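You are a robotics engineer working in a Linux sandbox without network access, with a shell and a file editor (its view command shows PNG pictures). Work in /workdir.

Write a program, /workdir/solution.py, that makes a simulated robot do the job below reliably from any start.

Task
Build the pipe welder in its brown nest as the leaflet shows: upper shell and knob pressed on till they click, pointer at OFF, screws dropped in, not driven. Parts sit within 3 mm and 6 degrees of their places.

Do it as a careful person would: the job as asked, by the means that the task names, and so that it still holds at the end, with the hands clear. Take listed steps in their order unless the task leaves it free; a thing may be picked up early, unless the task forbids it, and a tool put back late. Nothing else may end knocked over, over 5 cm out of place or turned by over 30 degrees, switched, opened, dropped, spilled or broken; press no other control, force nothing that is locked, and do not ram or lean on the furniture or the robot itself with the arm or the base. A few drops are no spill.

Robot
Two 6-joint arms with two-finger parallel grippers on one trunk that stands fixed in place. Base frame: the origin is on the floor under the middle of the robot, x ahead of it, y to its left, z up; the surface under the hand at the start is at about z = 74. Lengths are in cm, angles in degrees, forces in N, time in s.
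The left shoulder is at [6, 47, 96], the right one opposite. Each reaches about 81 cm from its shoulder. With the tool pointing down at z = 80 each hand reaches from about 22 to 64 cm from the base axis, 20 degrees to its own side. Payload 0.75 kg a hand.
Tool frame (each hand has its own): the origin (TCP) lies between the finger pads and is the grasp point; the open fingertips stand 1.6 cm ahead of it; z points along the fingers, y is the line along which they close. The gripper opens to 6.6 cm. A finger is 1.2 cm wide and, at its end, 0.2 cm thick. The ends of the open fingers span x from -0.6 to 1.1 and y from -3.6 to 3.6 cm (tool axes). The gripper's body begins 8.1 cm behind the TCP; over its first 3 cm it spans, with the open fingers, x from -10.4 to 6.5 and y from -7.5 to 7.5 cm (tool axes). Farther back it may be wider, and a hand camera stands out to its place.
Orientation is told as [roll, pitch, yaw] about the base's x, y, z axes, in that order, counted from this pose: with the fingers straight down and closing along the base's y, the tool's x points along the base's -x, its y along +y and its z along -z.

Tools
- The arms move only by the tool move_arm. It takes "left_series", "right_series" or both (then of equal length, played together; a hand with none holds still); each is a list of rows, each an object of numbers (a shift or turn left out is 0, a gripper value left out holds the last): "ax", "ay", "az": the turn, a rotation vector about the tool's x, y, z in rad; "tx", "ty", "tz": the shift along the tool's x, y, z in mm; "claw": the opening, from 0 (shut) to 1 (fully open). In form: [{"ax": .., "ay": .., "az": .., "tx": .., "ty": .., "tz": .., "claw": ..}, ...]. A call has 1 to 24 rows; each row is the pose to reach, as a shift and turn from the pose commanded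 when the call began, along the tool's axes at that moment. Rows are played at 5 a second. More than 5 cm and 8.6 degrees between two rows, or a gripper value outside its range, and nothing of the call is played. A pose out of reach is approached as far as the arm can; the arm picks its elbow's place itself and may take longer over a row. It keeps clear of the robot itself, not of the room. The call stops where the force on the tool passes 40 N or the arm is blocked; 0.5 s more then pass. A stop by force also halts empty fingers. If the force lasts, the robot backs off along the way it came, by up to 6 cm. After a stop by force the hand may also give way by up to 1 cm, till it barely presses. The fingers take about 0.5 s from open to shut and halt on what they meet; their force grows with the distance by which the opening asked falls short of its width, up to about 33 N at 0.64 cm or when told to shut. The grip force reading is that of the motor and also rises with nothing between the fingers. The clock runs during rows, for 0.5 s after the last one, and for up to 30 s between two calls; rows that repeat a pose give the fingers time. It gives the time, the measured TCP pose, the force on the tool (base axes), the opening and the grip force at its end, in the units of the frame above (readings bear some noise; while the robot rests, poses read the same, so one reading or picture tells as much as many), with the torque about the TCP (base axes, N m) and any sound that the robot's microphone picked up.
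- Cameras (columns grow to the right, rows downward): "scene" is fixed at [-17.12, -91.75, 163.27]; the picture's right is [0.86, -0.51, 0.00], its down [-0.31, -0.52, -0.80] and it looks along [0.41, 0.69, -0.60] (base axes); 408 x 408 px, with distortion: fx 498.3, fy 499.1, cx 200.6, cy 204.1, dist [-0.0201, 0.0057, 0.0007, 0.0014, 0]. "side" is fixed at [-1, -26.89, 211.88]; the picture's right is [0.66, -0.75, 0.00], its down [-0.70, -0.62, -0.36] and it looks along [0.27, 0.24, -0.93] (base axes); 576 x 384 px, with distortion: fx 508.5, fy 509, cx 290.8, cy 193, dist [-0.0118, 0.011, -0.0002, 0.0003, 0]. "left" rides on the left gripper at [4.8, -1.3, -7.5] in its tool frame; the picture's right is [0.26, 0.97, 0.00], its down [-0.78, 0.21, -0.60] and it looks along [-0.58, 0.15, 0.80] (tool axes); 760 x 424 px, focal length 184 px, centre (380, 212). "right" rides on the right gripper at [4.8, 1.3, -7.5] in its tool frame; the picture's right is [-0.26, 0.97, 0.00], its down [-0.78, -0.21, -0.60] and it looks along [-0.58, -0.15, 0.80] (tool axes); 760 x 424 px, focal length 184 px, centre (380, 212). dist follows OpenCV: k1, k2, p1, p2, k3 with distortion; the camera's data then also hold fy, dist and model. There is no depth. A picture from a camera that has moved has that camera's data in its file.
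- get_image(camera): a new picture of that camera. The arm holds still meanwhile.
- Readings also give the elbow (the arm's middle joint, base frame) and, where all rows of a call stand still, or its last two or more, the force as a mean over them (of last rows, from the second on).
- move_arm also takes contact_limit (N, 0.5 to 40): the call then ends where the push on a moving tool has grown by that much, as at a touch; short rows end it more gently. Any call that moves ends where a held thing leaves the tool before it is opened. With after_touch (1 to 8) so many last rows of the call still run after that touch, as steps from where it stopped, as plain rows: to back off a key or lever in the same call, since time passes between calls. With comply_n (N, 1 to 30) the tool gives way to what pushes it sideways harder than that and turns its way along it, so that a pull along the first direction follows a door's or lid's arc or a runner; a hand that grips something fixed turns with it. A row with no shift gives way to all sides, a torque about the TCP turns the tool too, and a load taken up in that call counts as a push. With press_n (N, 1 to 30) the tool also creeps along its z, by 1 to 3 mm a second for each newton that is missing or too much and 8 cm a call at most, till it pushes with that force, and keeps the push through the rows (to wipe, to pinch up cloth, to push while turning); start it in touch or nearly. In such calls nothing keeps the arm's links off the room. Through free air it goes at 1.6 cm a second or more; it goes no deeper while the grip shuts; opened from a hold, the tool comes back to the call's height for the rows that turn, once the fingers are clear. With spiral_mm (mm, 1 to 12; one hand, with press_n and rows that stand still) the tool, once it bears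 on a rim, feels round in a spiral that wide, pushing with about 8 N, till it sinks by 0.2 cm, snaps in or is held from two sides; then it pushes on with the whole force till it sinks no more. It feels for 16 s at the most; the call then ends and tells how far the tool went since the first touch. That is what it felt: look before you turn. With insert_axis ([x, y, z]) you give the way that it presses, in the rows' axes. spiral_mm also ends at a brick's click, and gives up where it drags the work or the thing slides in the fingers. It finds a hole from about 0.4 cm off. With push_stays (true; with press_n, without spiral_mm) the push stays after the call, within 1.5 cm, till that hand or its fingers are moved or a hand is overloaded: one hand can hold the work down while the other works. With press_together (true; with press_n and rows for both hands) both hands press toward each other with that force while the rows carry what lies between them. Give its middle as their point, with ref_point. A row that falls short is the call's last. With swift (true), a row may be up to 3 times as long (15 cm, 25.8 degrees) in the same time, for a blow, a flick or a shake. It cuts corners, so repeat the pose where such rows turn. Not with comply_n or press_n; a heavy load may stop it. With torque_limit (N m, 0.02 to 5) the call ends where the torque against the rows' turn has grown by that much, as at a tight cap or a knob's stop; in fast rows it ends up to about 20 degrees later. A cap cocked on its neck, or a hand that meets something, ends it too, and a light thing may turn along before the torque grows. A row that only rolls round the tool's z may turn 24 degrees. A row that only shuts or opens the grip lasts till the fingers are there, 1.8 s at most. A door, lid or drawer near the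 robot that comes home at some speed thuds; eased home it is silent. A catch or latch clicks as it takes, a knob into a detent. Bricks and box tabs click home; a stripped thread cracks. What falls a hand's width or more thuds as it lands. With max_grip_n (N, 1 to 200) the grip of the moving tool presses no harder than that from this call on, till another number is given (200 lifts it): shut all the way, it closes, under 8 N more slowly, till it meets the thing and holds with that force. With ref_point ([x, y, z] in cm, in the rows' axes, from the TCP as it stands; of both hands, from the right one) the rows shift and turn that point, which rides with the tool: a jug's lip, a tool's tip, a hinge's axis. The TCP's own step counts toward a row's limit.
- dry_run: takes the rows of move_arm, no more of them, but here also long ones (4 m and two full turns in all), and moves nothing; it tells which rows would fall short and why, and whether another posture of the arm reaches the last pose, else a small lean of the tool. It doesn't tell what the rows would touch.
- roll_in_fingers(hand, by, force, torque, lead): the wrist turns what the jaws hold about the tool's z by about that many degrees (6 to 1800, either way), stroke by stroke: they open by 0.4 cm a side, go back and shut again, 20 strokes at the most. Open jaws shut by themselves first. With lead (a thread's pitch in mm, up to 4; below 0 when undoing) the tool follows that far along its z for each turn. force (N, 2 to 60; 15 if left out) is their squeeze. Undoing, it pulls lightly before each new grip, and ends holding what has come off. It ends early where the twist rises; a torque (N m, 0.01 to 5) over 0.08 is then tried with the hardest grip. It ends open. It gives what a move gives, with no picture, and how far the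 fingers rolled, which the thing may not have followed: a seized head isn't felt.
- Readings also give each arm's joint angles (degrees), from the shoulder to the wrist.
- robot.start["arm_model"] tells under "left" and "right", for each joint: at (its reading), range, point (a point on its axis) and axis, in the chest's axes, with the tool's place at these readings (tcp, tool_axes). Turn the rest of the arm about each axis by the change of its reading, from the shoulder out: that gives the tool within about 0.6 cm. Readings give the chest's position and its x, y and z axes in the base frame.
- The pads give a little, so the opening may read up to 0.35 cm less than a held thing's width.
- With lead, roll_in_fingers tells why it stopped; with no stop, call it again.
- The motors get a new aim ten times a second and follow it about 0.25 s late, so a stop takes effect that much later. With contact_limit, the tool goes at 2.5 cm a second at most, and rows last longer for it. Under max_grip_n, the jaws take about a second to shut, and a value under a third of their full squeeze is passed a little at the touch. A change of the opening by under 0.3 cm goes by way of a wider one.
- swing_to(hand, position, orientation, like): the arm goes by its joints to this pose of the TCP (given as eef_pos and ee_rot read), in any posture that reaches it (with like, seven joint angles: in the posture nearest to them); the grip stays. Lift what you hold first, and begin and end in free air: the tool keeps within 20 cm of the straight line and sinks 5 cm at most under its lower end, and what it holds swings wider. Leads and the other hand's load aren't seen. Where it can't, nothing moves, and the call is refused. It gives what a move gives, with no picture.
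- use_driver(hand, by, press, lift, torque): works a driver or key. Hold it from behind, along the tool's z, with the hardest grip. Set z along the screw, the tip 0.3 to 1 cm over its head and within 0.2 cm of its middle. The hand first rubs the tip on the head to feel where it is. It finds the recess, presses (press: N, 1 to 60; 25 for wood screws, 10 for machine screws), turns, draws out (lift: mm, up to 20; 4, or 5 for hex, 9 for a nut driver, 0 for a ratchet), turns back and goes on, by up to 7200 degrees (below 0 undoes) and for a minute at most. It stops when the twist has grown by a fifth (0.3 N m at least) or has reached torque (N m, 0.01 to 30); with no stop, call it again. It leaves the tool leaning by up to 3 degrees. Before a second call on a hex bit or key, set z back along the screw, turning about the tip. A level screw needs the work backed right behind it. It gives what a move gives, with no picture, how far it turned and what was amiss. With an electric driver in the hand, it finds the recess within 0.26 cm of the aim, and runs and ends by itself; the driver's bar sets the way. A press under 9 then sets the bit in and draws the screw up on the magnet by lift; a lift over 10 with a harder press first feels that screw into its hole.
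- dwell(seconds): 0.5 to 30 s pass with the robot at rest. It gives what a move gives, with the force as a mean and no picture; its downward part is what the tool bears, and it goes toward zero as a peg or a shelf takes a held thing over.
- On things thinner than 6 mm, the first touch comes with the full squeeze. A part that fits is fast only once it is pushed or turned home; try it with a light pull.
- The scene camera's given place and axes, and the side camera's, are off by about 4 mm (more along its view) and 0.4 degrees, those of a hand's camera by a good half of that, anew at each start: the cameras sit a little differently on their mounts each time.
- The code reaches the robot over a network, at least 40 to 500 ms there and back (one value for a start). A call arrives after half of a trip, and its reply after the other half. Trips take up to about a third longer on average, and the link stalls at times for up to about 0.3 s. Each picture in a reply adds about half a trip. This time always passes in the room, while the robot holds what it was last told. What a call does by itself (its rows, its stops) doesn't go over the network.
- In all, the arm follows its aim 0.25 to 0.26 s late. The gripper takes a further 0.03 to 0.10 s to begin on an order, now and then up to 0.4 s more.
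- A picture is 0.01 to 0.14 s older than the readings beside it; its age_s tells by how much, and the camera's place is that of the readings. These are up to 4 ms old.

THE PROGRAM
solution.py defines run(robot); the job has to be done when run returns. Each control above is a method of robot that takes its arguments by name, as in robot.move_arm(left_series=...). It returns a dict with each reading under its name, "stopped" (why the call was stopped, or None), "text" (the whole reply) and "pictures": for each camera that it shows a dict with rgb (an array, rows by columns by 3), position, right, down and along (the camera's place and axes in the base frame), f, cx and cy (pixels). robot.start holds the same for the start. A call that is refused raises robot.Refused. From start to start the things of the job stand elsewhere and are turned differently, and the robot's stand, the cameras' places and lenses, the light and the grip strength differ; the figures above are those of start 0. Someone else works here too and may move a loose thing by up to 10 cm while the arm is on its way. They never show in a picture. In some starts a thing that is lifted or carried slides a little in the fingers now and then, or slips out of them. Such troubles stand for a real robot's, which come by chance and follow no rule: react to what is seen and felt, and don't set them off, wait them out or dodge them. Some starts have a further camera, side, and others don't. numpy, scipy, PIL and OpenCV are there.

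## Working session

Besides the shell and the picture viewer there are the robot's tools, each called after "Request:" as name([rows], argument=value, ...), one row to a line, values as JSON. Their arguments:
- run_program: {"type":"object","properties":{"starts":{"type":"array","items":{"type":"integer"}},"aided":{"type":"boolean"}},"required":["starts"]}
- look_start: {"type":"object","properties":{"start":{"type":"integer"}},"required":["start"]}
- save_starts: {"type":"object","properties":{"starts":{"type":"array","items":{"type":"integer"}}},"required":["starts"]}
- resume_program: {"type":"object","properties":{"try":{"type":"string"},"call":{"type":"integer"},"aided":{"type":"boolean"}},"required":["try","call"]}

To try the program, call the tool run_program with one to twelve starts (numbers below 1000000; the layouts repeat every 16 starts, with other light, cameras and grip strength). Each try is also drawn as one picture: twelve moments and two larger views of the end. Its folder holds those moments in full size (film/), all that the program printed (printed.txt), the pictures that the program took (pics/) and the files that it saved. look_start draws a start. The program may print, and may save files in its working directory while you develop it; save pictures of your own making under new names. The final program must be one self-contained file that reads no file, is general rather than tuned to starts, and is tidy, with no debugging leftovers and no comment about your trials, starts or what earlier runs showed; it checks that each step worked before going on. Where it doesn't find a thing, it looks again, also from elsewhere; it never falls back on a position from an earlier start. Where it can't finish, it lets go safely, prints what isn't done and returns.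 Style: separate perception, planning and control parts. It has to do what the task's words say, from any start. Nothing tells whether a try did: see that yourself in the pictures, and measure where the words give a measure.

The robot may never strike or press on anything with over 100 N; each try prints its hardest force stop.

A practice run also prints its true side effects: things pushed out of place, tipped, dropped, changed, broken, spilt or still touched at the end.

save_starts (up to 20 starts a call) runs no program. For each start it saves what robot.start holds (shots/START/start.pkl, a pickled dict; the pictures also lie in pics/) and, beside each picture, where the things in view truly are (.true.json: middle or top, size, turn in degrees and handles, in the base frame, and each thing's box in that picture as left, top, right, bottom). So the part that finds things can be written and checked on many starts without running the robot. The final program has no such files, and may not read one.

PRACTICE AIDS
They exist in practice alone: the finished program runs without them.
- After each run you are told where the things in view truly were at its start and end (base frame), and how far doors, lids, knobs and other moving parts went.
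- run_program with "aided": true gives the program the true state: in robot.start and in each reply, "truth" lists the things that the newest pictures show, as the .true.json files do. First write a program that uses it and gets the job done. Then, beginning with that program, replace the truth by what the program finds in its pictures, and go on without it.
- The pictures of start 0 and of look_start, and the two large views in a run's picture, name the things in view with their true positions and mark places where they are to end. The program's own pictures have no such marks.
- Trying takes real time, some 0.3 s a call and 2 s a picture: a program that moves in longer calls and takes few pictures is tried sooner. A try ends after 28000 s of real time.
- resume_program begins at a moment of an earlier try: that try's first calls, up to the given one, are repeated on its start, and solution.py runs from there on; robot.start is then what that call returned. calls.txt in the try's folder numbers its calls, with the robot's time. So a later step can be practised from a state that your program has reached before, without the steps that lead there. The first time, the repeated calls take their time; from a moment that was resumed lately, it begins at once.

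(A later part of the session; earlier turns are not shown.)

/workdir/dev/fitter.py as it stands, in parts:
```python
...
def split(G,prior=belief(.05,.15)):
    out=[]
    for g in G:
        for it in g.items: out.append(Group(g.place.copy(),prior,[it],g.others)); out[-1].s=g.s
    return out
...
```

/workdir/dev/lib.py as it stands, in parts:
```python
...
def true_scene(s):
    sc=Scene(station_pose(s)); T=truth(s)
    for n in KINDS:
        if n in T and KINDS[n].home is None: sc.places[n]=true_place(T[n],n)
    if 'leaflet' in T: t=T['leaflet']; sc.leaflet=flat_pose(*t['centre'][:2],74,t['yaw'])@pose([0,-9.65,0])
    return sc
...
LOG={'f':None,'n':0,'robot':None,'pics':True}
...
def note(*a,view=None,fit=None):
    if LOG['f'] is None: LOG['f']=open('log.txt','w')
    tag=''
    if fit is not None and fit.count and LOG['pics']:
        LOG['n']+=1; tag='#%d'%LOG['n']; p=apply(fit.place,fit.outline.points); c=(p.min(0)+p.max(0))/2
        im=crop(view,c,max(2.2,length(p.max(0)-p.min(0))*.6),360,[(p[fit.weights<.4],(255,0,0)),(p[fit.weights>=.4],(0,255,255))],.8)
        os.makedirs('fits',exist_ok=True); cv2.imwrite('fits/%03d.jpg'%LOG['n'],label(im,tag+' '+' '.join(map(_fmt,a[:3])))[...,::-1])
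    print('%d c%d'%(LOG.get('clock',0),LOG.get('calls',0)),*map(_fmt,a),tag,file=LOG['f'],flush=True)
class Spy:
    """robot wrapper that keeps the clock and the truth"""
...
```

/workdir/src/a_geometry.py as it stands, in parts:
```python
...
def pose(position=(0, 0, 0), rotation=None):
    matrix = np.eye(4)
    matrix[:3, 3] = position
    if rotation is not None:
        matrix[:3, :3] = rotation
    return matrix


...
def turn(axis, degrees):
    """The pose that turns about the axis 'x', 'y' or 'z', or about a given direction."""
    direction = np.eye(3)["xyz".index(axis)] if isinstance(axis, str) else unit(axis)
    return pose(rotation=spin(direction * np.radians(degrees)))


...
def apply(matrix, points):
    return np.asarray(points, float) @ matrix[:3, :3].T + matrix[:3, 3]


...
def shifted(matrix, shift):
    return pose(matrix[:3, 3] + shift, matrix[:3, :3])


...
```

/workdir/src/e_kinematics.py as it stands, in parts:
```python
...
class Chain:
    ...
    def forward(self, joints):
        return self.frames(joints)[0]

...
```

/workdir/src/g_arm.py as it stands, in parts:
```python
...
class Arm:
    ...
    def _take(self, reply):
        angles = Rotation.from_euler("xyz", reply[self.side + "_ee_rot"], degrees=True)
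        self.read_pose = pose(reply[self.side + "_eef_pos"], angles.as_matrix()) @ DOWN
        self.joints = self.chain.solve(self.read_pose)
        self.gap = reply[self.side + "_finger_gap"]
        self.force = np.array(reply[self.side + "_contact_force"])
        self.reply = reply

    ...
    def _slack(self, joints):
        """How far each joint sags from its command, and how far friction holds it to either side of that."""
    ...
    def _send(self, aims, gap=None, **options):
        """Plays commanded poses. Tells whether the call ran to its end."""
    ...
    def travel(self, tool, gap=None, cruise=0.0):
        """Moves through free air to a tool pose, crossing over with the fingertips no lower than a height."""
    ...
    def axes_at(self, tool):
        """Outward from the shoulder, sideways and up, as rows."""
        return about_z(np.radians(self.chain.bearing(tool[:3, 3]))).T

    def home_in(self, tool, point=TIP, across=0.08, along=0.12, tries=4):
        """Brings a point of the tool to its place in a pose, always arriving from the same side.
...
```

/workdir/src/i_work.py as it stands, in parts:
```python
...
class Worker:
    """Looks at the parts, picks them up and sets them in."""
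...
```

Request:
run_program(starts=[4,8])

```text
start 4: the program ran to its end; ended at 196 s after 140 calls; force stops 0; side effects: none; picture: runs/016_start4/film.png
truly, at the start (base frame, cm): lower shell middle [34.2, 28.7, 74.9], turned -173.0 degrees; heater unit middle [54.2, 30.2, 76.1], turned -12.0 degrees; lamp keeper middle [32.3, -11.8, 74.6], turned 73.0 degrees; shaft bush middle [52.3, -36.7, 75.2], turned -106.0 degrees; dial thermostat middle [54.1, -29.6, 76.7], turned 165.0 degrees; terminal block middle [54.1, -21.4, 75.0], turned -92.0 degrees; blue capacitor middle [66.3, -30.9, 75.0], turned -29.0 degrees; rocker switch middle [75.3, -32.5, 74.8], turned -171.0 degrees; mains inlet middle [43.3, -31.0, 74.8], turned 84.0 degrees; mica shield middle [58.4, -38.0, 76.0], turned -90.0 degrees; upper shell middle [34.1, -30.9, 74.9], turned -89.0 degrees; pointer knob middle [41.1, -42.7, 74.8], turned -174.0 degrees
truly, at the end (base frame, cm): lower shell middle [34.2, 28.7, 74.9], turned -173.0 degrees; heater unit middle [54.2, 30.2, 76.1], turned -12.0 degrees; lamp keeper middle [32.3, -11.8, 74.6], turned 73.0 degrees; shaft bush middle [52.3, -36.7, 75.2], turned -106.0 degrees; dial thermostat middle [54.1, -29.6, 76.7], turned 165.0 degrees; terminal block middle [54.1, -21.4, 75.0], turned -92.0 degrees; blue capacitor middle [66.3, -30.9, 75.0], turned -29.0 degrees; rocker switch middle [75.3, -32.5, 74.8], turned -171.0 degrees; mains inlet middle [43.3, -31.0, 74.8], turned 84.0 degrees; mica shield middle [58.4, -38.0, 76.0], turned -90.0 degrees; shell screw middle [57.7, 4.0, 75.7], turned -90.0 degrees; shell screw middle [57.7, 0.5, 75.7], turned -90.0 degrees; shell screw middle [57.7, -3.0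, 75.7], turned -90.0 degrees; upper shell middle [34.1, -30.9, 74.9], turned -89.0 degrees; pointer knob middle [41.1, -42.7, 74.8], turned -174.0 degrees; leaflet middle [77.7, -7.1, 87.3], turned -90.0 degrees

start 8: the program ran to its end; ended at 144 s after 111 calls; force stops 0; side effects: none; picture: runs/016_start8/film.png
truly, at the start (base frame, cm): lower shell middle [30.8, 32.6, 74.9], turned 174.0 degrees; heater unit middle [36.4, 15.2, 75.9], turned 8.0 degrees; green indicator middle [42.7, -36.6, 76.2], turned -90.0 degrees; red indicator middle [42.7, -41.2, 76.2], turned -90.0 degrees; lamp keeper middle [25.5, -29.7, 74.6], turned -149.0 degrees; shaft bush middle [63.3, -46.6, 74.6], turned -110.0 degrees; dial thermostat middle [38.3, -51.1, 76.4], turned 112.0 degrees; terminal block middle [61.8, -31.3, 75.0], turned 74.0 degrees; blue capacitor middle [52.2, -26.8, 75.0], turned 19.0 degrees; rocker switch middle [57.4, -36.9, 75.1], turned -45.0 degrees; mains inlet middle [25.4, -20.0, 74.8], turned 70.0 degrees; mica shield middle [53.4, -48.0, 76.0], turned -90.0 degrees; upper shell middle [29.2, -43.3, 74.9], turned -89.0 degrees; pointer knob middle [47.4, -52.7, 75.4], turned -164.0 degrees; leaflet middle [69.6, -5.0, 87.3], turned -80.0 degrees; black test plug middle [47.1, -65.0, 74.6], turned -90.0 degrees
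truly, at the end (base frame, cm): lower shell middle [30.8, 32.6, 74.9], turned 174.0 degrees; heater unit middle [36.4, 15.2, 75.9], turned 8.0 degrees; green indicator middle [42.7, -36.6, 76.2], turned -90.0 degrees; red indicator middle [42.7, -41.2, 76.2], turned -90.0 degrees; lamp keeper middle [25.5, -29.7, 74.6], turned -149.0 degrees; shaft bush middle [63.3, -46.6, 74.6], turned -110.0 degrees; dial thermostat middle [38.3, -51.1, 76.4], turned 112.0 degrees; terminal block middle [61.8, -31.3, 75.0], turned 74.0 degrees; blue capacitor middle [52.2, -26.8, 75.0], turned 19.0 degrees; rocker switch middle [57.4, -36.9, 75.1], turned -45.0 degrees; mains inlet middle [25.4, -20.0, 74.8], turned 70.0 degrees; mica shield middle [53.4, -48.0, 76.0], turned -90.0 degrees; shell screw middle [52.7, -6.0, 75.7], turned -90.0 degrees; shell screw middle [52.7, -9.5, 75.7], turned -90.0 degrees; shell screw middle [52.7, -13.0, 75.7], turned -90.0 degrees; shell screw middle [52.7, -16.5, 75.7], turned -90.0 degrees
```

```bash
cd /workdir; cat runs/016_start4/log.txt runs/016_start8/log.txt | cut -c1-480
```

```text
7 c3 dry 8 0 right hand would fall short: row 1, 2, 3, 10, 11, 12, 13, 14, 15, 16, 17 (row 1: joint 2 at its end (1 is at the shoulder); short by 3.3 cm and 1.0 degrees; no clear posture reaches the last pose from here) 
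11 c5 dry 8 90 right hand would fall short: row 1, 2, 8, 9, 10, 11, 12, 13, 14, 15, 16, 17 (row 1: joint 2 at its end (1 is at the shoulder); short by 3.6 cm and 1.0 degrees; no clear posture reaches the last pose from here) 
16 c7 dry 8 180 right hand would fall short: row 1, 2, 13, 14, 15, 16, 17 (row 1: joint 2 at its end (1 is at the shoulder); short by 3.5 cm and 1.0 degrees; no clear posture reaches the last pose from here) 
24 c10 dry -12 0 right hand would fall short: row 10, 11, 12, 13, 14, 15, 16, 17 (row 10: the arm would meet the robot's body; short by 0.8 cm and 0.0 degrees; no clear posture reaches the last pose from here) 
29 c12 dry -12 90 right hand would fall short: row 8, 9, 10, 11, 12, 13, 14, 15, 16, 17 (row 8: the arm would meet the robot's body; short by 0.4 cm and 0.0 degrees; no clear posture reaches the last pose from here) 
34 c14 dry -12 180 right hand would fall short: row 13, 14, 15, 16, 17 (row 13: the arm would meet the robot's body; short by 0.7 cm and 0.0 degrees; no clear posture reaches the last pose from here) 
41 c17 dry -30 0 right hand would fall short: row 10, 11, 12, 13, 14, 15, 16, 17 (row 10: the arm would meet the robot's body; short by 0.8 cm and 0.0 degrees; no clear posture reaches the last pose from here) 
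46 c19 dry -30 90 right hand would fall short: row 8, 9, 10, 11, 12, 13, 14, 15, 16, 17 (row 8: the arm would meet the robot's body; short by 0.4 cm and 0.0 degrees; no clear posture reaches the last pose from here) 
51 c21 dry -30 180 right hand would fall short: row 13, 14, 15, 16, 17 (row 13: the arm would meet the robot's body; short by 0.7 cm and 0.0 degrees; no clear posture reaches the last pose from here) 
71 c38 0 rad 0.5:(-0.9 -0.2 -3.4) 1.0:(-0.7 -0.1 -3.6) 1.5:(0.2 0.1 -3.9) 2.0:(0.3 -0.0 -4.5) 2.5:(-0.0 0.1 -5.4) 3.0:(0.0 0.1 -5.5) 2.5:(-0.5 0.2 -5.4) 2.0:(-0.6 0.2 -5.4) 1.5:(-0.7 0.1 -5.4) 1.0:(-1.7 0.3 -5.6) 0.5:(-1.7 0.3 -5.7) 0.0:(-3.2 0.5 -5.8) -0.5:(-3.2 0.5 -5.9) -1.0:(-3.3 0.5 -6.1) 0.0:(-3.3 0.5 -6.1) 
87 c53 0 tan 0.5:(-3.9 0.5 -5.6) 1.0:(-3.6 1.6 -5.5) 1.5:(-3.1 1.9 -5.4) 2.0:(-2.8 2.2 -5.4) 2.5:(-2.7 3.0 -5.4) 3.0:(-2.4 3.5 -5.3) 2.5:(-2.3 3.2 -5.4) 2.0:(-2.7 3.0 -5.3) 1.5:(-2.1 2.0 -5.5) 1.0:(-2.1 2.0 -5.5) 0.5:(-2.2 1.8 -5.7) 0.0:(-3.2 0.4 -6.0) -0.5:(-2.1 -0.4 -6.3) -1.0:(-2.2 -0.4 -6.4) 0.0:(-2.3 -0.4 -6.4) 
107 c70 1 rad 0.5:(0.0 1.2 -0.4) 1.0:(-0.2 1.8 -0.5) 1.5:(0.7 1.9 -0.5) 2.0:(0.7 1.6 -1.6) 2.5:(0.7 1.6 -1.7) 3.0:(0.9 1.6 -2.1) 2.5:(1.1 1.8 -2.3) 2.0:(1.1 1.6 -2.9) 1.5:(0.8 1.6 -3.1) 1.0:(-0.5 1.3 -3.4) 0.5:(-0.5 1.3 -3.5) 0.0:(-1.1 1.2 -3.9) -0.5:(-2.2 1.9 -3.8) -1.0:(-2.3 1.8 -3.9) 0.0:(-2.7 1.8 -3.8) 
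122 c85 1 tan 0.5:(-2.6 1.8 -3.8) 1.0:(-2.4 1.9 -3.7) 1.5:(-2.4 1.9 -3.7) 2.0:(-2.3 1.9 -3.7) 2.5:(-1.4 3.5 -3.7) 3.0:(-1.4 3.5 -3.8) 2.5:(-1.4 3.5 -3.8) 2.0:(-0.9 3.4 -4.0) 1.5:(-1.1 3.5 -4.2) 1.0:(-2.9 3.0 -4.1) 0.5:(-2.7 3.0 -4.1) 0.0:(-2.3 0.9 -4.1) -0.5:(-2.3 1.0 -4.2) -1.0:(-2.3 1.1 -4.2) 0.0:(-2.1 1.1 -4.2) 
143 c102 2 rad 0.5:(-0.2 1.1 -0.6) 1.0:(-0.5 0.8 -1.7) 1.5:(-0.6 1.4 -2.9) 2.0:(-0.9 1.6 -4.1) 2.5:(-2.4 1.5 -4.1) 3.0:(-1.5 1.7 -3.5) 2.5:(-1.4 1.9 -3.4) 2.0:(-0.8 1.8 -3.5) 1.5:(-1.6 2.5 -3.6) 1.0:(-2.0 2.2 -3.6) 0.5:(-2.7 2.1 -3.8) 0.0:(-3.5 2.0 -3.9) -0.5:(-4.7 2.0 -4.0) -1.0:(-4.3 2.3 -4.1) 0.0:(-4.2 2.3 -4.2) 
159 c117 2 tan 0.5:(-4.0 2.2 -4.1) 1.0:(-3.8 2.1 -4.1) 1.5:(-3.8 2.1 -4.2) 2.0:(-3.4 3.4 -4.2) 2.5:(-3.4 3.4 -4.3) 3.0:(-3.4 3.5 -4.3) 2.5:(-3.4 3.5 -4.3) 2.0:(-3.4 3.6 -4.4) 1.5:(-3.4 3.5 -4.5) 1.0:(-3.6 2.9 -4.5) 0.5:(-4.0 1.9 -4.7) 0.0:(-4.0 2.0 -4.7) -0.5:(-4.0 1.4 -4.7) -1.0:(-3.9 0.8 -4.6) 0.0:(-3.8 1.0 -4.6) 
165 c119 hover [0.00 0.00 0.00] [0.65 0.08 0.52] [-4.10 -4.00 1.40] 
166 c120 felt [0.09 -0.01 -0.87] [0.74 0.07 -0.35] [-2.80 -1.40 3.30] 
166 c120 right joints allow a turn about the tool's z of: [130.0, -210.0] 
167 c121 still [0.11 -0.00 -0.88] [0.74 0.07 -0.35] [-2.40 -2.60 1.70] 
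168 c122 still [0.11 0.01 -0.89] [0.74 0.07 -0.35] [-1.70 -2.10 1.50] 
170 c123 up [-0.34 0.05 1.77] [0.74 0.07 3.65] [-0.10 -0.20 -4.00] 
170 c123 lag [-0.07 1.80 1.04 0.14 -0.25 -0.37] [0.00 1.07 0.57 0.00 -0.13 0.00 0.17 0.78 0.51 0.15 0.34 0.20] 
170 c124 found [-0.33 0.04 1.80] [0.24 -0.04 2.82] [1.60 0.80 -1.30] 
170 c124 lag [0.16 1.09 0.37 -0.17 0.05 0.26]  
174 c126 hover [0.00 0.00 0.00] [0.49 0.09 0.45] [-3.20 -3.00 2.00] 
192 c127 felt [-0.12 0.69 -1.08] [0.38 0.78 -0.63] [-0.50 0.30 7.30] 
192 c127 right joints allow a turn about the tool's z of: [130.0, -210.0] / the right tool went since the first touch: [-0.62, 0.45, 0.01] 
193 c128 still [-0.12 0.69 -1.09] [0.38 0.78 -0.63] [-0.10 -0.20 8.80] 
193 c129 still [-0.12 0.69 -1.09] [0.38 0.78 -0.63] [-0.70 -0.50 9.30] 
195 c130 up [-0.89 0.58 1.23] [0.38 0.78 3.37] [0.80 0.40 -4.60] 
195 c130 lag [-0.33 1.88 1.53 0.31 -0.76 -0.68] [0.00 1.06 0.56 0.00 -0.13 0.00 0.17 0.78 0.50 0.15 0.34 0.20] 
196 c131 found [-0.81 0.52 1.29] [-0.47 0.57 2.19] [3.50 3.40 0.10] 
196 c131 lag [-0.00 1.17 -0.05 -0.16 0.09 0.19]  
23 c18 0 rad 0.5:(0.9 0.2 -0.6) 1.0:(-1.1 0.1 -3.0) 1.5:(0.4 0.5 -3.0) 2.0:(0.3 0.2 -3.1) 2.5:(1.3 0.1 -3.2) 3.0:(1.2 -0.0 -3.2) 2.5:(1.2 -0.1 -3.3) 2.0:(0.2 0.7 -3.3) 1.5:(0.2 0.5 -3.4) 1.0:(0.1 0.4 -3.5) 0.5:(-0.9 0.6 -3.4) 0.0:(-1.1 0.3 -3.5) -0.5:(-2.2 1.0 -3.8) -1.0:(-2.3 0.6 -3.8) 0.0:(-1.8 0.3 -3.7) 
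38 c33 0 tan 0.5:(-1.2 0.2 -3.8) 1.0:(-2.1 0.9 -3.8) 1.5:(-3.0 1.2 -3.9) 2.0:(-2.8 1.4 -4.0) 2.5:(-2.5 2.8 -3.9) 3.0:(-2.2 2.8 -4.0) 2.5:(-2.5 2.6 -4.0) 2.0:(-2.3 2.4 -4.1) 1.5:(-3.3 1.9 -4.4) 1.0:(-3.0 1.9 -4.4) 0.5:(-2.9 0.4 -4.6) 0.0:(-4.0 0.2 -4.5) -0.5:(-3.6 -0.2 -4.6) -1.0:(-2.6 -0.7 -4.7) 0.0:(-2.7 -0.6 -4.7) 
59 c50 1 rad 0.5:(-0.2 0.0 -0.3) 1.0:(-0.7 0.3 -1.1) 1.5:(0.2 1.1 -1.1) 2.0:(0.1 1.1 -1.3) 2.5:(0.7 1.0 -1.4) 3.0:(1.0 1.1 -2.0) 2.5:(0.9 1.1 -2.1) 2.0:(0.7 1.1 -2.3) 1.5:(-0.8 0.9 -3.2) 1.0:(-2.8 1.0 -3.3) 0.5:(-2.8 1.1 -3.3) 0.0:(-2.8 1.1 -3.4) -0.5:(-2.9 1.1 -3.4) -1.0:(-3.0 1.1 -3.5) 0.0:(-3.0 1.1 -3.6) 
74 c65 1 tan 0.5:(-3.0 1.1 -3.6) 1.0:(-3.0 1.1 -3.6) 1.5:(-4.7 1.8 -3.0) 2.0:(-3.9 2.3 -3.1) 2.5:(-3.2 3.1 -3.1) 3.0:(-2.9 3.2 -3.1) 2.5:(-2.9 3.2 -3.2) 2.0:(-2.9 3.1 -3.3) 1.5:(-2.9 3.1 -3.3) 1.0:(-2.9 3.1 -3.3) 0.5:(-2.9 2.1 -3.5) 0.0:(-2.9 0.1 -3.6) -0.5:(-2.9 0.1 -3.6) -1.0:(-2.8 0.0 -3.6) 0.0:(-2.8 0.0 -3.7) 
95 c82 2 rad 0.5:(-0.5 0.2 -2.0) 1.0:(-0.4 0.3 -2.3) 1.5:(-0.3 0.3 -2.4) 2.0:(-0.3 0.4 -2.5) 2.5:(-0.5 0.5 -2.8) 3.0:(-0.6 0.6 -2.9) 2.5:(-0.6 0.6 -2.9) 2.0:(0.3 0.7 -3.0) 1.5:(-1.7 0.6 -3.7) 1.0:(-1.7 0.5 -3.8) 0.5:(-1.8 0.6 -3.8) 0.0:(-2.6 0.7 -4.1) -0.5:(-4.4 1.7 -3.9) -1.0:(-4.7 1.7 -3.8) 0.0:(-3.2 1.6 -4.0) 
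110 c97 2 tan 0.5:(-3.2 1.6 -4.0) 1.0:(-3.2 1.6 -4.0) 1.5:(-2.6 2.8 -4.3) 2.0:(-3.9 3.4 -4.2) 2.5:(-4.0 3.4 -4.2) 3.0:(-2.9 4.6 -4.2) 2.5:(-3.0 4.5 -4.3) 2.0:(-2.9 4.1 -4.3) 1.5:(-2.9 2.5 -4.4) 1.0:(-3.0 2.4 -4.5) 0.5:(-3.9 2.0 -4.5) 0.0:(-3.0 1.3 -4.5) -0.5:(-4.7 0.3 -4.2) -1.0:(-3.7 -0.5 -4.6) 0.0:(-3.1 0.7 -4.6) 
113 c99 hover [0.00 0.00 0.00] [0.54 0.07 0.53] [-0.70 -1.20 1.30] 
114 c100 felt [0.01 0.03 -0.75] [0.55 0.10 -0.22] [-1.20 -0.40 3.20] 
114 c100 right joints allow a turn about the tool's z of: [140.0, -210.0] 
115 c101 still [0.01 0.03 -0.75] [0.55 0.10 -0.22] [-0.20 -1.40 5.10] 
116 c102 still [0.02 0.02 -0.75] [0.55 0.10 -0.22] [-1.20 -1.80 5.30] 
117 c103 up [-0.47 -0.02 2.26] [0.55 0.10 3.78] [-0.40 -1.10 -4.70] 
117 c103 lag [-0.32 2.00 0.79 0.36 -0.31 -0.51] [0.00 0.82 0.47 0.00 -0.13 0.00 0.17 0.67 0.46 0.15 0.34 0.20] 
118 c104 found [-0.48 -0.01 2.28] [-0.03 -0.03 3.15] [3.90 3.10 -3.00] 
118 c104 lag [0.03 1.21 0.35 0.00 -0.40 0.03]  
122 c106 hover [0.00 0.00 0.00] [0.50 0.09 0.33] [-1.30 -1.00 1.90] 
140 c107 felt [0.11 -0.32 -0.96] [0.61 -0.23 -0.63] [-5.70 0.90 12.40] 
140 c107 right joints allow a turn about the tool's z of: [140.0, -200.0] / the right tool went since the first touch: [0.16, -0.18, 0.0] 
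140 c108 still [0.11 -0.32 -0.96] [0.61 -0.23 -0.63] [-6.60 -0.20 13.40] 
141 c109 still [0.11 -0.32 -0.96] [0.61 -0.23 -0.63] [-6.20 0.60 12.70] 
142 c110 up [-0.29 -1.12 1.87] [0.61 -0.23 3.37] [-1.10 -0.10 -4.10] 
142 c110 lag [-1.53 1.84 1.00 0.18 -1.02 -1.77] [0.00 0.82 0.47 0.00 -0.12 0.00 0.17 0.67 0.46 0.15 0.34 0.20] 
143 c111 found [-0.21 -1.12 1.92] [0.13 -1.12 2.56] [3.00 2.00 -1.60] 
143 c111 lag [-0.00 0.94 0.17 -0.03 -0.17 0.02]  
```

```bash
cd /workdir && cat > solution.py <<'E'
import sys; sys.path.insert(0,'/workdir/dev')
from lib import *
def swing(a,q):
    aim=a.chain.forward(q); ang=Rotation.from_matrix((aim@DOWN)[:3,:3]).as_euler('xyz',degrees=True)
    a._take(a.robot.swing_to(hand=a.side,position=aim[:3,3].tolist(),orientation=ang.tolist(),like=a.reply[a.side+'_joint angles'])); a.aim=aim
def run(robot):
    s=int(os.getcwd().split('start')[-1]); R=Spy(robot); w=Worker(R); sc=true_scene(s); a=w.arms[1]; w.use(a); rng=np.random.default_rng(s)
    for k in range(2):
        T=pose(apply(sc.station,[(4,14)[k],-3,8]))@turn('z',rng.uniform(-60,120))@DOWN
        a.travel(shifted(T,2*UP),0); a.home_in(T,tries=1); B=a.axes_at(T); p0=apply(a.tool,TIP); q0=a.joints-a._slack(a.joints)[0]
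        go=(lambda q: swing(a,q)) if k==0 or s==4 else (lambda q: a._send([a.chain.forward(q)]))
        for name,j,seq in (('wrist',4,(0,-.2,-.3,-.4,-.5,-.6,-.7,-.8,-.4,-.2,-.1,0,.1,.2,.3,0)),('roll',3,(.1,.2,.3,.4,.5,.6,.3,.2,.1,0,-.1,-.2,-.3,0)),('waist',0,(.1,.2,.3,.4,.1,0,-.1,-.2,-.3,0)),('shoulder',1,(.4,.6,.8,1,1.2,1.4,0,-.3,-.5,-.7,-.9))):
            o=[]; t=LOG['clock']
            for d in seq:
                go(q0+np.eye(6)[j]*d); o.append('%.1f:%s'%(d,_f(B@(apply(a.tool,TIP)-p0)*10)))
            note(k,name,'%.1fs'%((LOG['clock']-t)/len(seq)),*o)
def _f(v): return '(%.1f %.1f %.1f)'%tuple(v)
E
```

```text
(no output)
```

Request:
run_program(starts=[4,8])

```text
start 4: the program ran to its end; ended at 99 s after 107 calls; force stops 0; side effects: none; picture: runs/017_start4/film.png
truly, at the start (base frame, cm): lower shell middle [34.2, 28.7, 74.9], turned -173.0 degrees; heater unit middle [54.2, 30.2, 76.1], turned -12.0 degrees; lamp keeper middle [32.3, -11.8, 74.6], turned 73.0 degrees; shaft bush middle [52.3, -36.7, 75.2], turned -106.0 degrees; dial thermostat middle [54.1, -29.6, 76.7], turned 165.0 degrees; terminal block middle [54.1, -21.4, 75.0], turned -92.0 degrees; blue capacitor middle [66.3, -30.9, 75.0], turned -29.0 degrees; rocker switch middle [75.3, -32.5, 74.8], turned -171.0 degrees; mains inlet middle [43.3, -31.0, 74.8], turned 84.0 degrees; mica shield middle [58.4, -38.0, 76.0], turned -90.0 degrees; upper shell middle [34.1, -30.9, 74.9], turned -89.0 degrees; pointer knob middle [41.1, -42.7, 74.8], turned -174.0 degrees
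truly, at the end (base frame, cm): lower shell middle [34.2, 28.7, 74.9], turned -173.0 degrees; heater unit middle [54.2, 30.2, 76.1], turned -12.0 degrees; green indicator middle [47.7, -26.6, 76.2], turned -90.0 degrees; red indicator middle [47.7, -31.2, 76.2], turned -90.0 degrees; lamp keeper middle [32.3, -11.8, 74.6], turned 73.0 degrees; shaft bush middle [52.3, -36.7, 75.2], turned -106.0 degrees; dial thermostat middle [54.1, -29.6, 76.7], turned 165.0 degrees; terminal block middle [54.1, -21.4, 75.0], turned -92.0 degrees; blue capacitor middle [66.3, -30.9, 75.0], turned -29.0 degrees; rocker switch middle [75.3, -32.5, 74.8], turned -171.0 degrees; mains inlet middle [43.3, -31.0, 74.8], turned 84.0 degrees; mica shield middle [58.4, -38.0, 76.0], turned -90.0 degrees; upper shell middle [34.1, -30.9, 74.9], turned -89.0 degrees; pointer knob middle [41.1, -42.7, 74.8], turned -174.0 degrees; leaflet middle [77.7, -7.1, 87.3], turned -90.0 degrees; black test plug middle [52.1, -55.0, 74.6], turned -90.0 degrees

start 8: the program ran to its end; ended at 95 s after 107 calls; force stops 0; side effects: none; picture: runs/017_start8/film.png
truly, at the start (base frame, cm): lower shell middle [30.8, 32.6, 74.9], turned 174.0 degrees; heater unit middle [36.4, 15.2, 75.9], turned 8.0 degrees; green indicator middle [42.7, -36.6, 76.2], turned -90.0 degrees; red indicator middle [42.7, -41.2, 76.2], turned -90.0 degrees; lamp keeper middle [25.5, -29.7, 74.6], turned -149.0 degrees; shaft bush middle [63.3, -46.6, 74.6], turned -110.0 degrees; dial thermostat middle [38.3, -51.1, 76.4], turned 112.0 degrees; terminal block middle [61.8, -31.3, 75.0], turned 74.0 degrees; blue capacitor middle [52.2, -26.8, 75.0], turned 19.0 degrees; rocker switch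 middle [57.4, -36.9, 75.1], turned -45.0 degrees; mains inlet middle [25.4, -20.0, 74.8], turned 70.0 degrees; mica shield middle [53.4, -48.0, 76.0], turned -90.0 degrees; upper shell middle [29.2, -43.3, 74.9], turned -89.0 degrees; pointer knob middle [47.4, -52.7, 75.4], turned -164.0 degrees; leaflet middle [69.6, -5.0, 87.3], turned -80.0 degrees; black test plug middle [47.1, -65.0, 74.6], turned -90.0 degrees
truly, at the end (base frame, cm): lower shell middle [30.8, 32.6, 74.9], turned 174.0 degrees; heater unit middle [36.4, 15.2, 75.9], turned 8.0 degrees; green indicator middle [42.7, -36.6, 76.2], turned -90.0 degrees; red indicator middle [42.7, -41.2, 76.2], turned -90.0 degrees; lamp keeper middle [25.5, -29.7, 74.6], turned -149.0 degrees; shaft bush middle [63.3, -46.6, 74.6], turned -110.0 degrees; dial thermostat middle [38.3, -51.1, 76.4], turned 112.0 degrees; terminal block middle [61.8, -31.3, 75.0], turned 74.0 degrees; blue capacitor middle [52.2, -26.8, 75.0], turned 19.0 degrees; rocker switch middle [57.4, -36.9, 75.1], turned -45.0 degrees; mains inlet middle [25.4, -20.0, 74.8], turned 70.0 degrees; mica shield middle [53.4, -48.0, 76.0], turned -90.0 degrees; shell screw middle [52.7, -6.0, 75.7], turned -90.0 degrees; shell screw middle [52.7, -9.5, 75.7], turned -90.0 degrees; shell screw middle [52.7, -13.0, 75.7], turned -90.0 degrees; shell screw middle [52.7, -16.5, 75.7], turned -90.0 degrees
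```

```bash
cd /workdir; cat runs/017_start4/log.txt runs/017_start8/log.txt | cut -c1-480
```

```text
23 c19 0 wrist 0.8s 0.0:(-0.0 0.2 -0.5) -0.2:(0.8 0.0 1.0) -0.3:(2.8 0.2 1.0) -0.4:(2.8 0.2 1.0) -0.5:(2.8 0.2 1.1) -0.6:(2.8 0.2 1.1) -0.7:(2.9 0.3 1.2) -0.8:(3.0 0.2 1.4) -0.4:(3.1 0.2 1.5) -0.2:(3.1 0.2 1.2) -0.1:(0.8 0.1 1.3) 0.0:(0.8 0.1 1.4) 0.1:(0.8 0.1 1.5) 0.2:(0.9 0.1 1.5) 0.3:(0.8 0.1 1.4) 0.0:(0.8 0.1 1.4) 
34 c33 0 roll 0.8s 0.1:(0.9 0.1 1.5) 0.2:(1.0 0.2 1.6) 0.3:(0.9 0.1 1.7) 0.4:(0.4 1.0 1.9) 0.5:(0.4 1.0 2.0) 0.6:(0.5 1.0 2.0) 0.3:(0.6 1.0 2.1) 0.2:(0.6 1.0 2.1) 0.1:(0.6 1.0 2.1) 0.0:(0.8 1.0 2.2) -0.1:(0.6 0.1 2.1) -0.2:(0.7 0.1 2.2) -0.3:(0.9 0.1 2.3) 0.0:(0.9 0.1 2.4) 
42 c43 0 waist 0.8s 0.1:(0.9 0.0 2.5) 0.2:(0.9 0.1 2.6) 0.3:(1.6 0.5 2.7) 0.4:(1.7 1.2 2.6) 0.1:(2.0 1.9 2.6) 0.0:(1.4 2.0 2.5) -0.1:(1.0 1.9 2.6) -0.2:(1.5 -0.4 2.8) -0.3:(1.9 -1.5 2.7) 0.0:(1.6 -2.1 2.7) 
51 c54 0 shoulder 0.8s 0.4:(1.6 -1.3 2.7) 0.6:(1.9 -1.0 2.6) 0.8:(1.6 -0.8 2.5) 1.0:(2.1 -0.7 1.7) 1.2:(-0.3 -0.5 -2.7) 1.4:(-0.1 -0.5 -3.1) 0.0:(-0.8 -0.6 -2.9) -0.3:(-1.1 -0.6 -2.6) -0.5:(0.2 -0.7 -2.1) -0.7:(0.1 -0.6 -1.8) -0.9:(0.6 -0.5 1.3) 
70 c72 1 wrist 0.8s 0.0:(-0.1 0.1 -0.2) -0.2:(0.1 0.2 0.4) -0.3:(0.2 0.1 0.5) -0.4:(2.4 0.5 0.6) -0.5:(2.4 0.5 0.7) -0.6:(2.4 0.5 0.8) -0.7:(2.6 0.6 0.9) -0.8:(2.7 0.5 1.0) -0.4:(2.7 0.5 1.1) -0.2:(2.3 0.2 1.1) -0.1:(2.2 0.2 1.1) 0.0:(2.2 0.2 1.1) 0.1:(2.2 0.2 1.1) 0.2:(2.0 0.1 1.1) 0.3:(1.9 0.2 1.1) 0.0:(1.6 0.1 1.1) 
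81 c86 1 roll 0.8s 0.1:(1.6 0.1 1.2) 0.2:(1.6 0.1 1.2) 0.3:(1.6 0.2 1.3) 0.4:(1.5 0.0 1.3) 0.5:(1.5 2.0 1.6) 0.6:(1.6 2.0 1.6) 0.3:(1.8 1.8 1.7) 0.2:(1.8 1.8 1.7) 0.1:(1.6 1.8 1.7) 0.0:(1.7 -0.3 1.7) -0.1:(1.7 -0.3 1.7) -0.2:(1.6 -0.2 1.7) -0.3:(1.7 -0.3 1.7) 0.0:(1.6 -0.4 1.7) 
90 c96 1 waist 0.8s 0.1:(1.0 -0.1 2.0) 0.2:(1.0 -0.1 2.1) 0.3:(1.1 0.1 2.1) 0.4:(1.0 1.5 2.1) 0.1:(1.2 1.6 2.2) 0.0:(1.2 1.6 2.2) -0.1:(1.6 1.2 2.2) -0.2:(2.1 0.1 2.1) -0.3:(1.7 -0.7 2.1) 0.0:(1.6 -0.7 2.1) 
99 c107 1 shoulder 0.8s 0.4:(2.0 -0.8 2.1) 0.6:(2.1 -0.1 2.0) 0.8:(1.8 -0.3 1.3) 1.0:(1.4 -0.6 0.3) 1.2:(-1.0 -0.5 -3.5) 1.4:(-1.0 -0.5 -3.6) 0.0:(-0.6 -0.2 -3.7) -0.3:(-0.7 -0.1 -3.6) -0.5:(-0.1 -0.1 -1.6) -0.7:(0.7 -0.2 -0.2) -0.9:(1.8 0.0 2.7) 
21 c19 0 wrist 0.8s 0.0:(-1.3 0.0 -0.1) -0.2:(-0.3 -0.4 -0.2) -0.3:(-0.2 -0.4 -0.1) -0.4:(0.3 -0.3 0.1) -0.5:(0.7 0.1 0.5) -0.6:(1.7 -0.1 0.6) -0.7:(1.8 -0.1 0.7) -0.8:(2.9 0.0 0.6) -0.4:(2.5 0.1 0.6) -0.2:(2.5 0.1 0.7) -0.1:(2.5 0.1 0.7) 0.0:(0.2 -0.1 0.9) 0.1:(0.3 -0.1 1.0) 0.2:(0.4 -0.1 1.0) 0.3:(0.4 -0.1 1.1) 0.0:(0.3 -0.1 1.2) 
32 c33 0 roll 0.8s 0.1:(0.4 -0.1 1.3) 0.2:(0.5 -0.1 1.4) 0.3:(1.4 1.1 1.5) 0.4:(1.4 1.2 1.5) 0.5:(1.4 1.2 1.5) 0.6:(1.4 1.2 1.5) 0.3:(1.4 1.2 1.5) 0.2:(1.4 1.1 1.5) 0.1:(1.4 1.1 1.6) 0.0:(2.0 0.5 1.5) -0.1:(1.9 0.4 1.4) -0.2:(1.9 0.4 1.4) -0.3:(1.9 0.4 1.4) 0.0:(1.8 0.3 1.4) 
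40 c43 0 waist 0.8s 0.1:(1.8 0.3 1.5) 0.2:(1.8 0.6 1.5) 0.3:(1.7 0.7 1.5) 0.4:(1.9 1.4 1.6) 0.1:(1.9 1.4 1.6) 0.0:(1.9 1.4 1.6) -0.1:(1.8 -0.1 1.4) -0.2:(1.6 -0.7 1.3) -0.3:(1.6 -0.7 1.4) 0.0:(1.7 -0.8 1.4) 
49 c54 0 shoulder 0.8s 0.4:(1.0 -0.7 1.3) 0.6:(1.0 -0.8 1.3) 0.8:(1.5 -0.7 0.8) 1.0:(-0.3 -0.7 -1.8) 1.2:(-0.4 -0.7 -2.1) 1.4:(0.1 -0.5 -3.7) 0.0:(-0.4 -0.7 -3.6) -0.3:(-0.7 -0.8 -3.2) -0.5:(-0.1 -0.9 -1.0) -0.7:(0.0 -0.9 -0.7) -0.9:(1.0 -0.9 1.2) 
67 c72 1 wrist 0.8s 0.0:(-0.1 0.2 0.1) -0.2:(0.0 0.2 0.1) -0.3:(0.1 0.2 0.2) -0.4:(0.3 0.1 0.3) -0.5:(0.6 0.1 0.4) -0.6:(2.2 -0.7 0.6) -0.7:(2.4 -0.7 0.7) -0.8:(2.4 -0.7 0.7) -0.4:(2.6 0.6 0.6) -0.2:(2.6 0.6 0.6) -0.1:(1.7 0.4 0.7) 0.0:(1.7 0.4 0.7) 0.1:(1.7 0.4 0.7) 0.2:(1.1 0.3 0.7) 0.3:(1.1 0.3 0.8) 0.0:(1.0 0.2 0.8) 
78 c86 1 roll 0.8s 0.1:(1.1 0.2 0.8) 0.2:(1.2 0.1 0.9) 0.3:(1.2 0.2 1.0) 0.4:(1.0 1.1 0.9) 0.5:(1.0 1.1 0.9) 0.6:(1.0 1.1 1.0) 0.3:(1.0 1.1 1.0) 0.2:(1.1 0.0 1.0) 0.1:(1.1 0.0 1.0) 0.0:(1.1 0.0 1.0) -0.1:(1.1 0.0 1.0) -0.2:(1.0 -0.1 1.1) -0.3:(1.4 -0.9 0.9) 0.0:(1.1 -0.1 1.2) 
86 c96 1 waist 0.8s 0.1:(1.2 -0.1 1.2) 0.2:(1.2 -0.1 1.2) 0.3:(1.3 0.9 1.1) 0.4:(1.2 0.9 1.1) 0.1:(1.2 0.8 1.1) 0.0:(1.0 0.4 1.1) -0.1:(1.0 0.4 1.1) -0.2:(1.1 -0.1 1.1) -0.3:(1.5 -0.8 1.1) 0.0:(0.8 -0.5 0.6) 
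95 c107 1 shoulder 0.8s 0.4:(0.8 -0.3 0.6) 0.6:(0.8 -0.3 0.5) 0.8:(-0.4 -0.6 -0.3) 1.0:(-0.7 -0.5 -1.3) 1.2:(-0.6 -0.5 -2.4) 1.4:(-2.2 -0.5 -4.6) 0.0:(-2.9 -0.6 -4.3) -0.3:(-0.2 -0.6 -0.8) -0.5:(0.0 -0.6 -0.7) -0.7:(-0.2 -0.6 -0.5) -0.9:(0.1 -0.7 0.3) 
```

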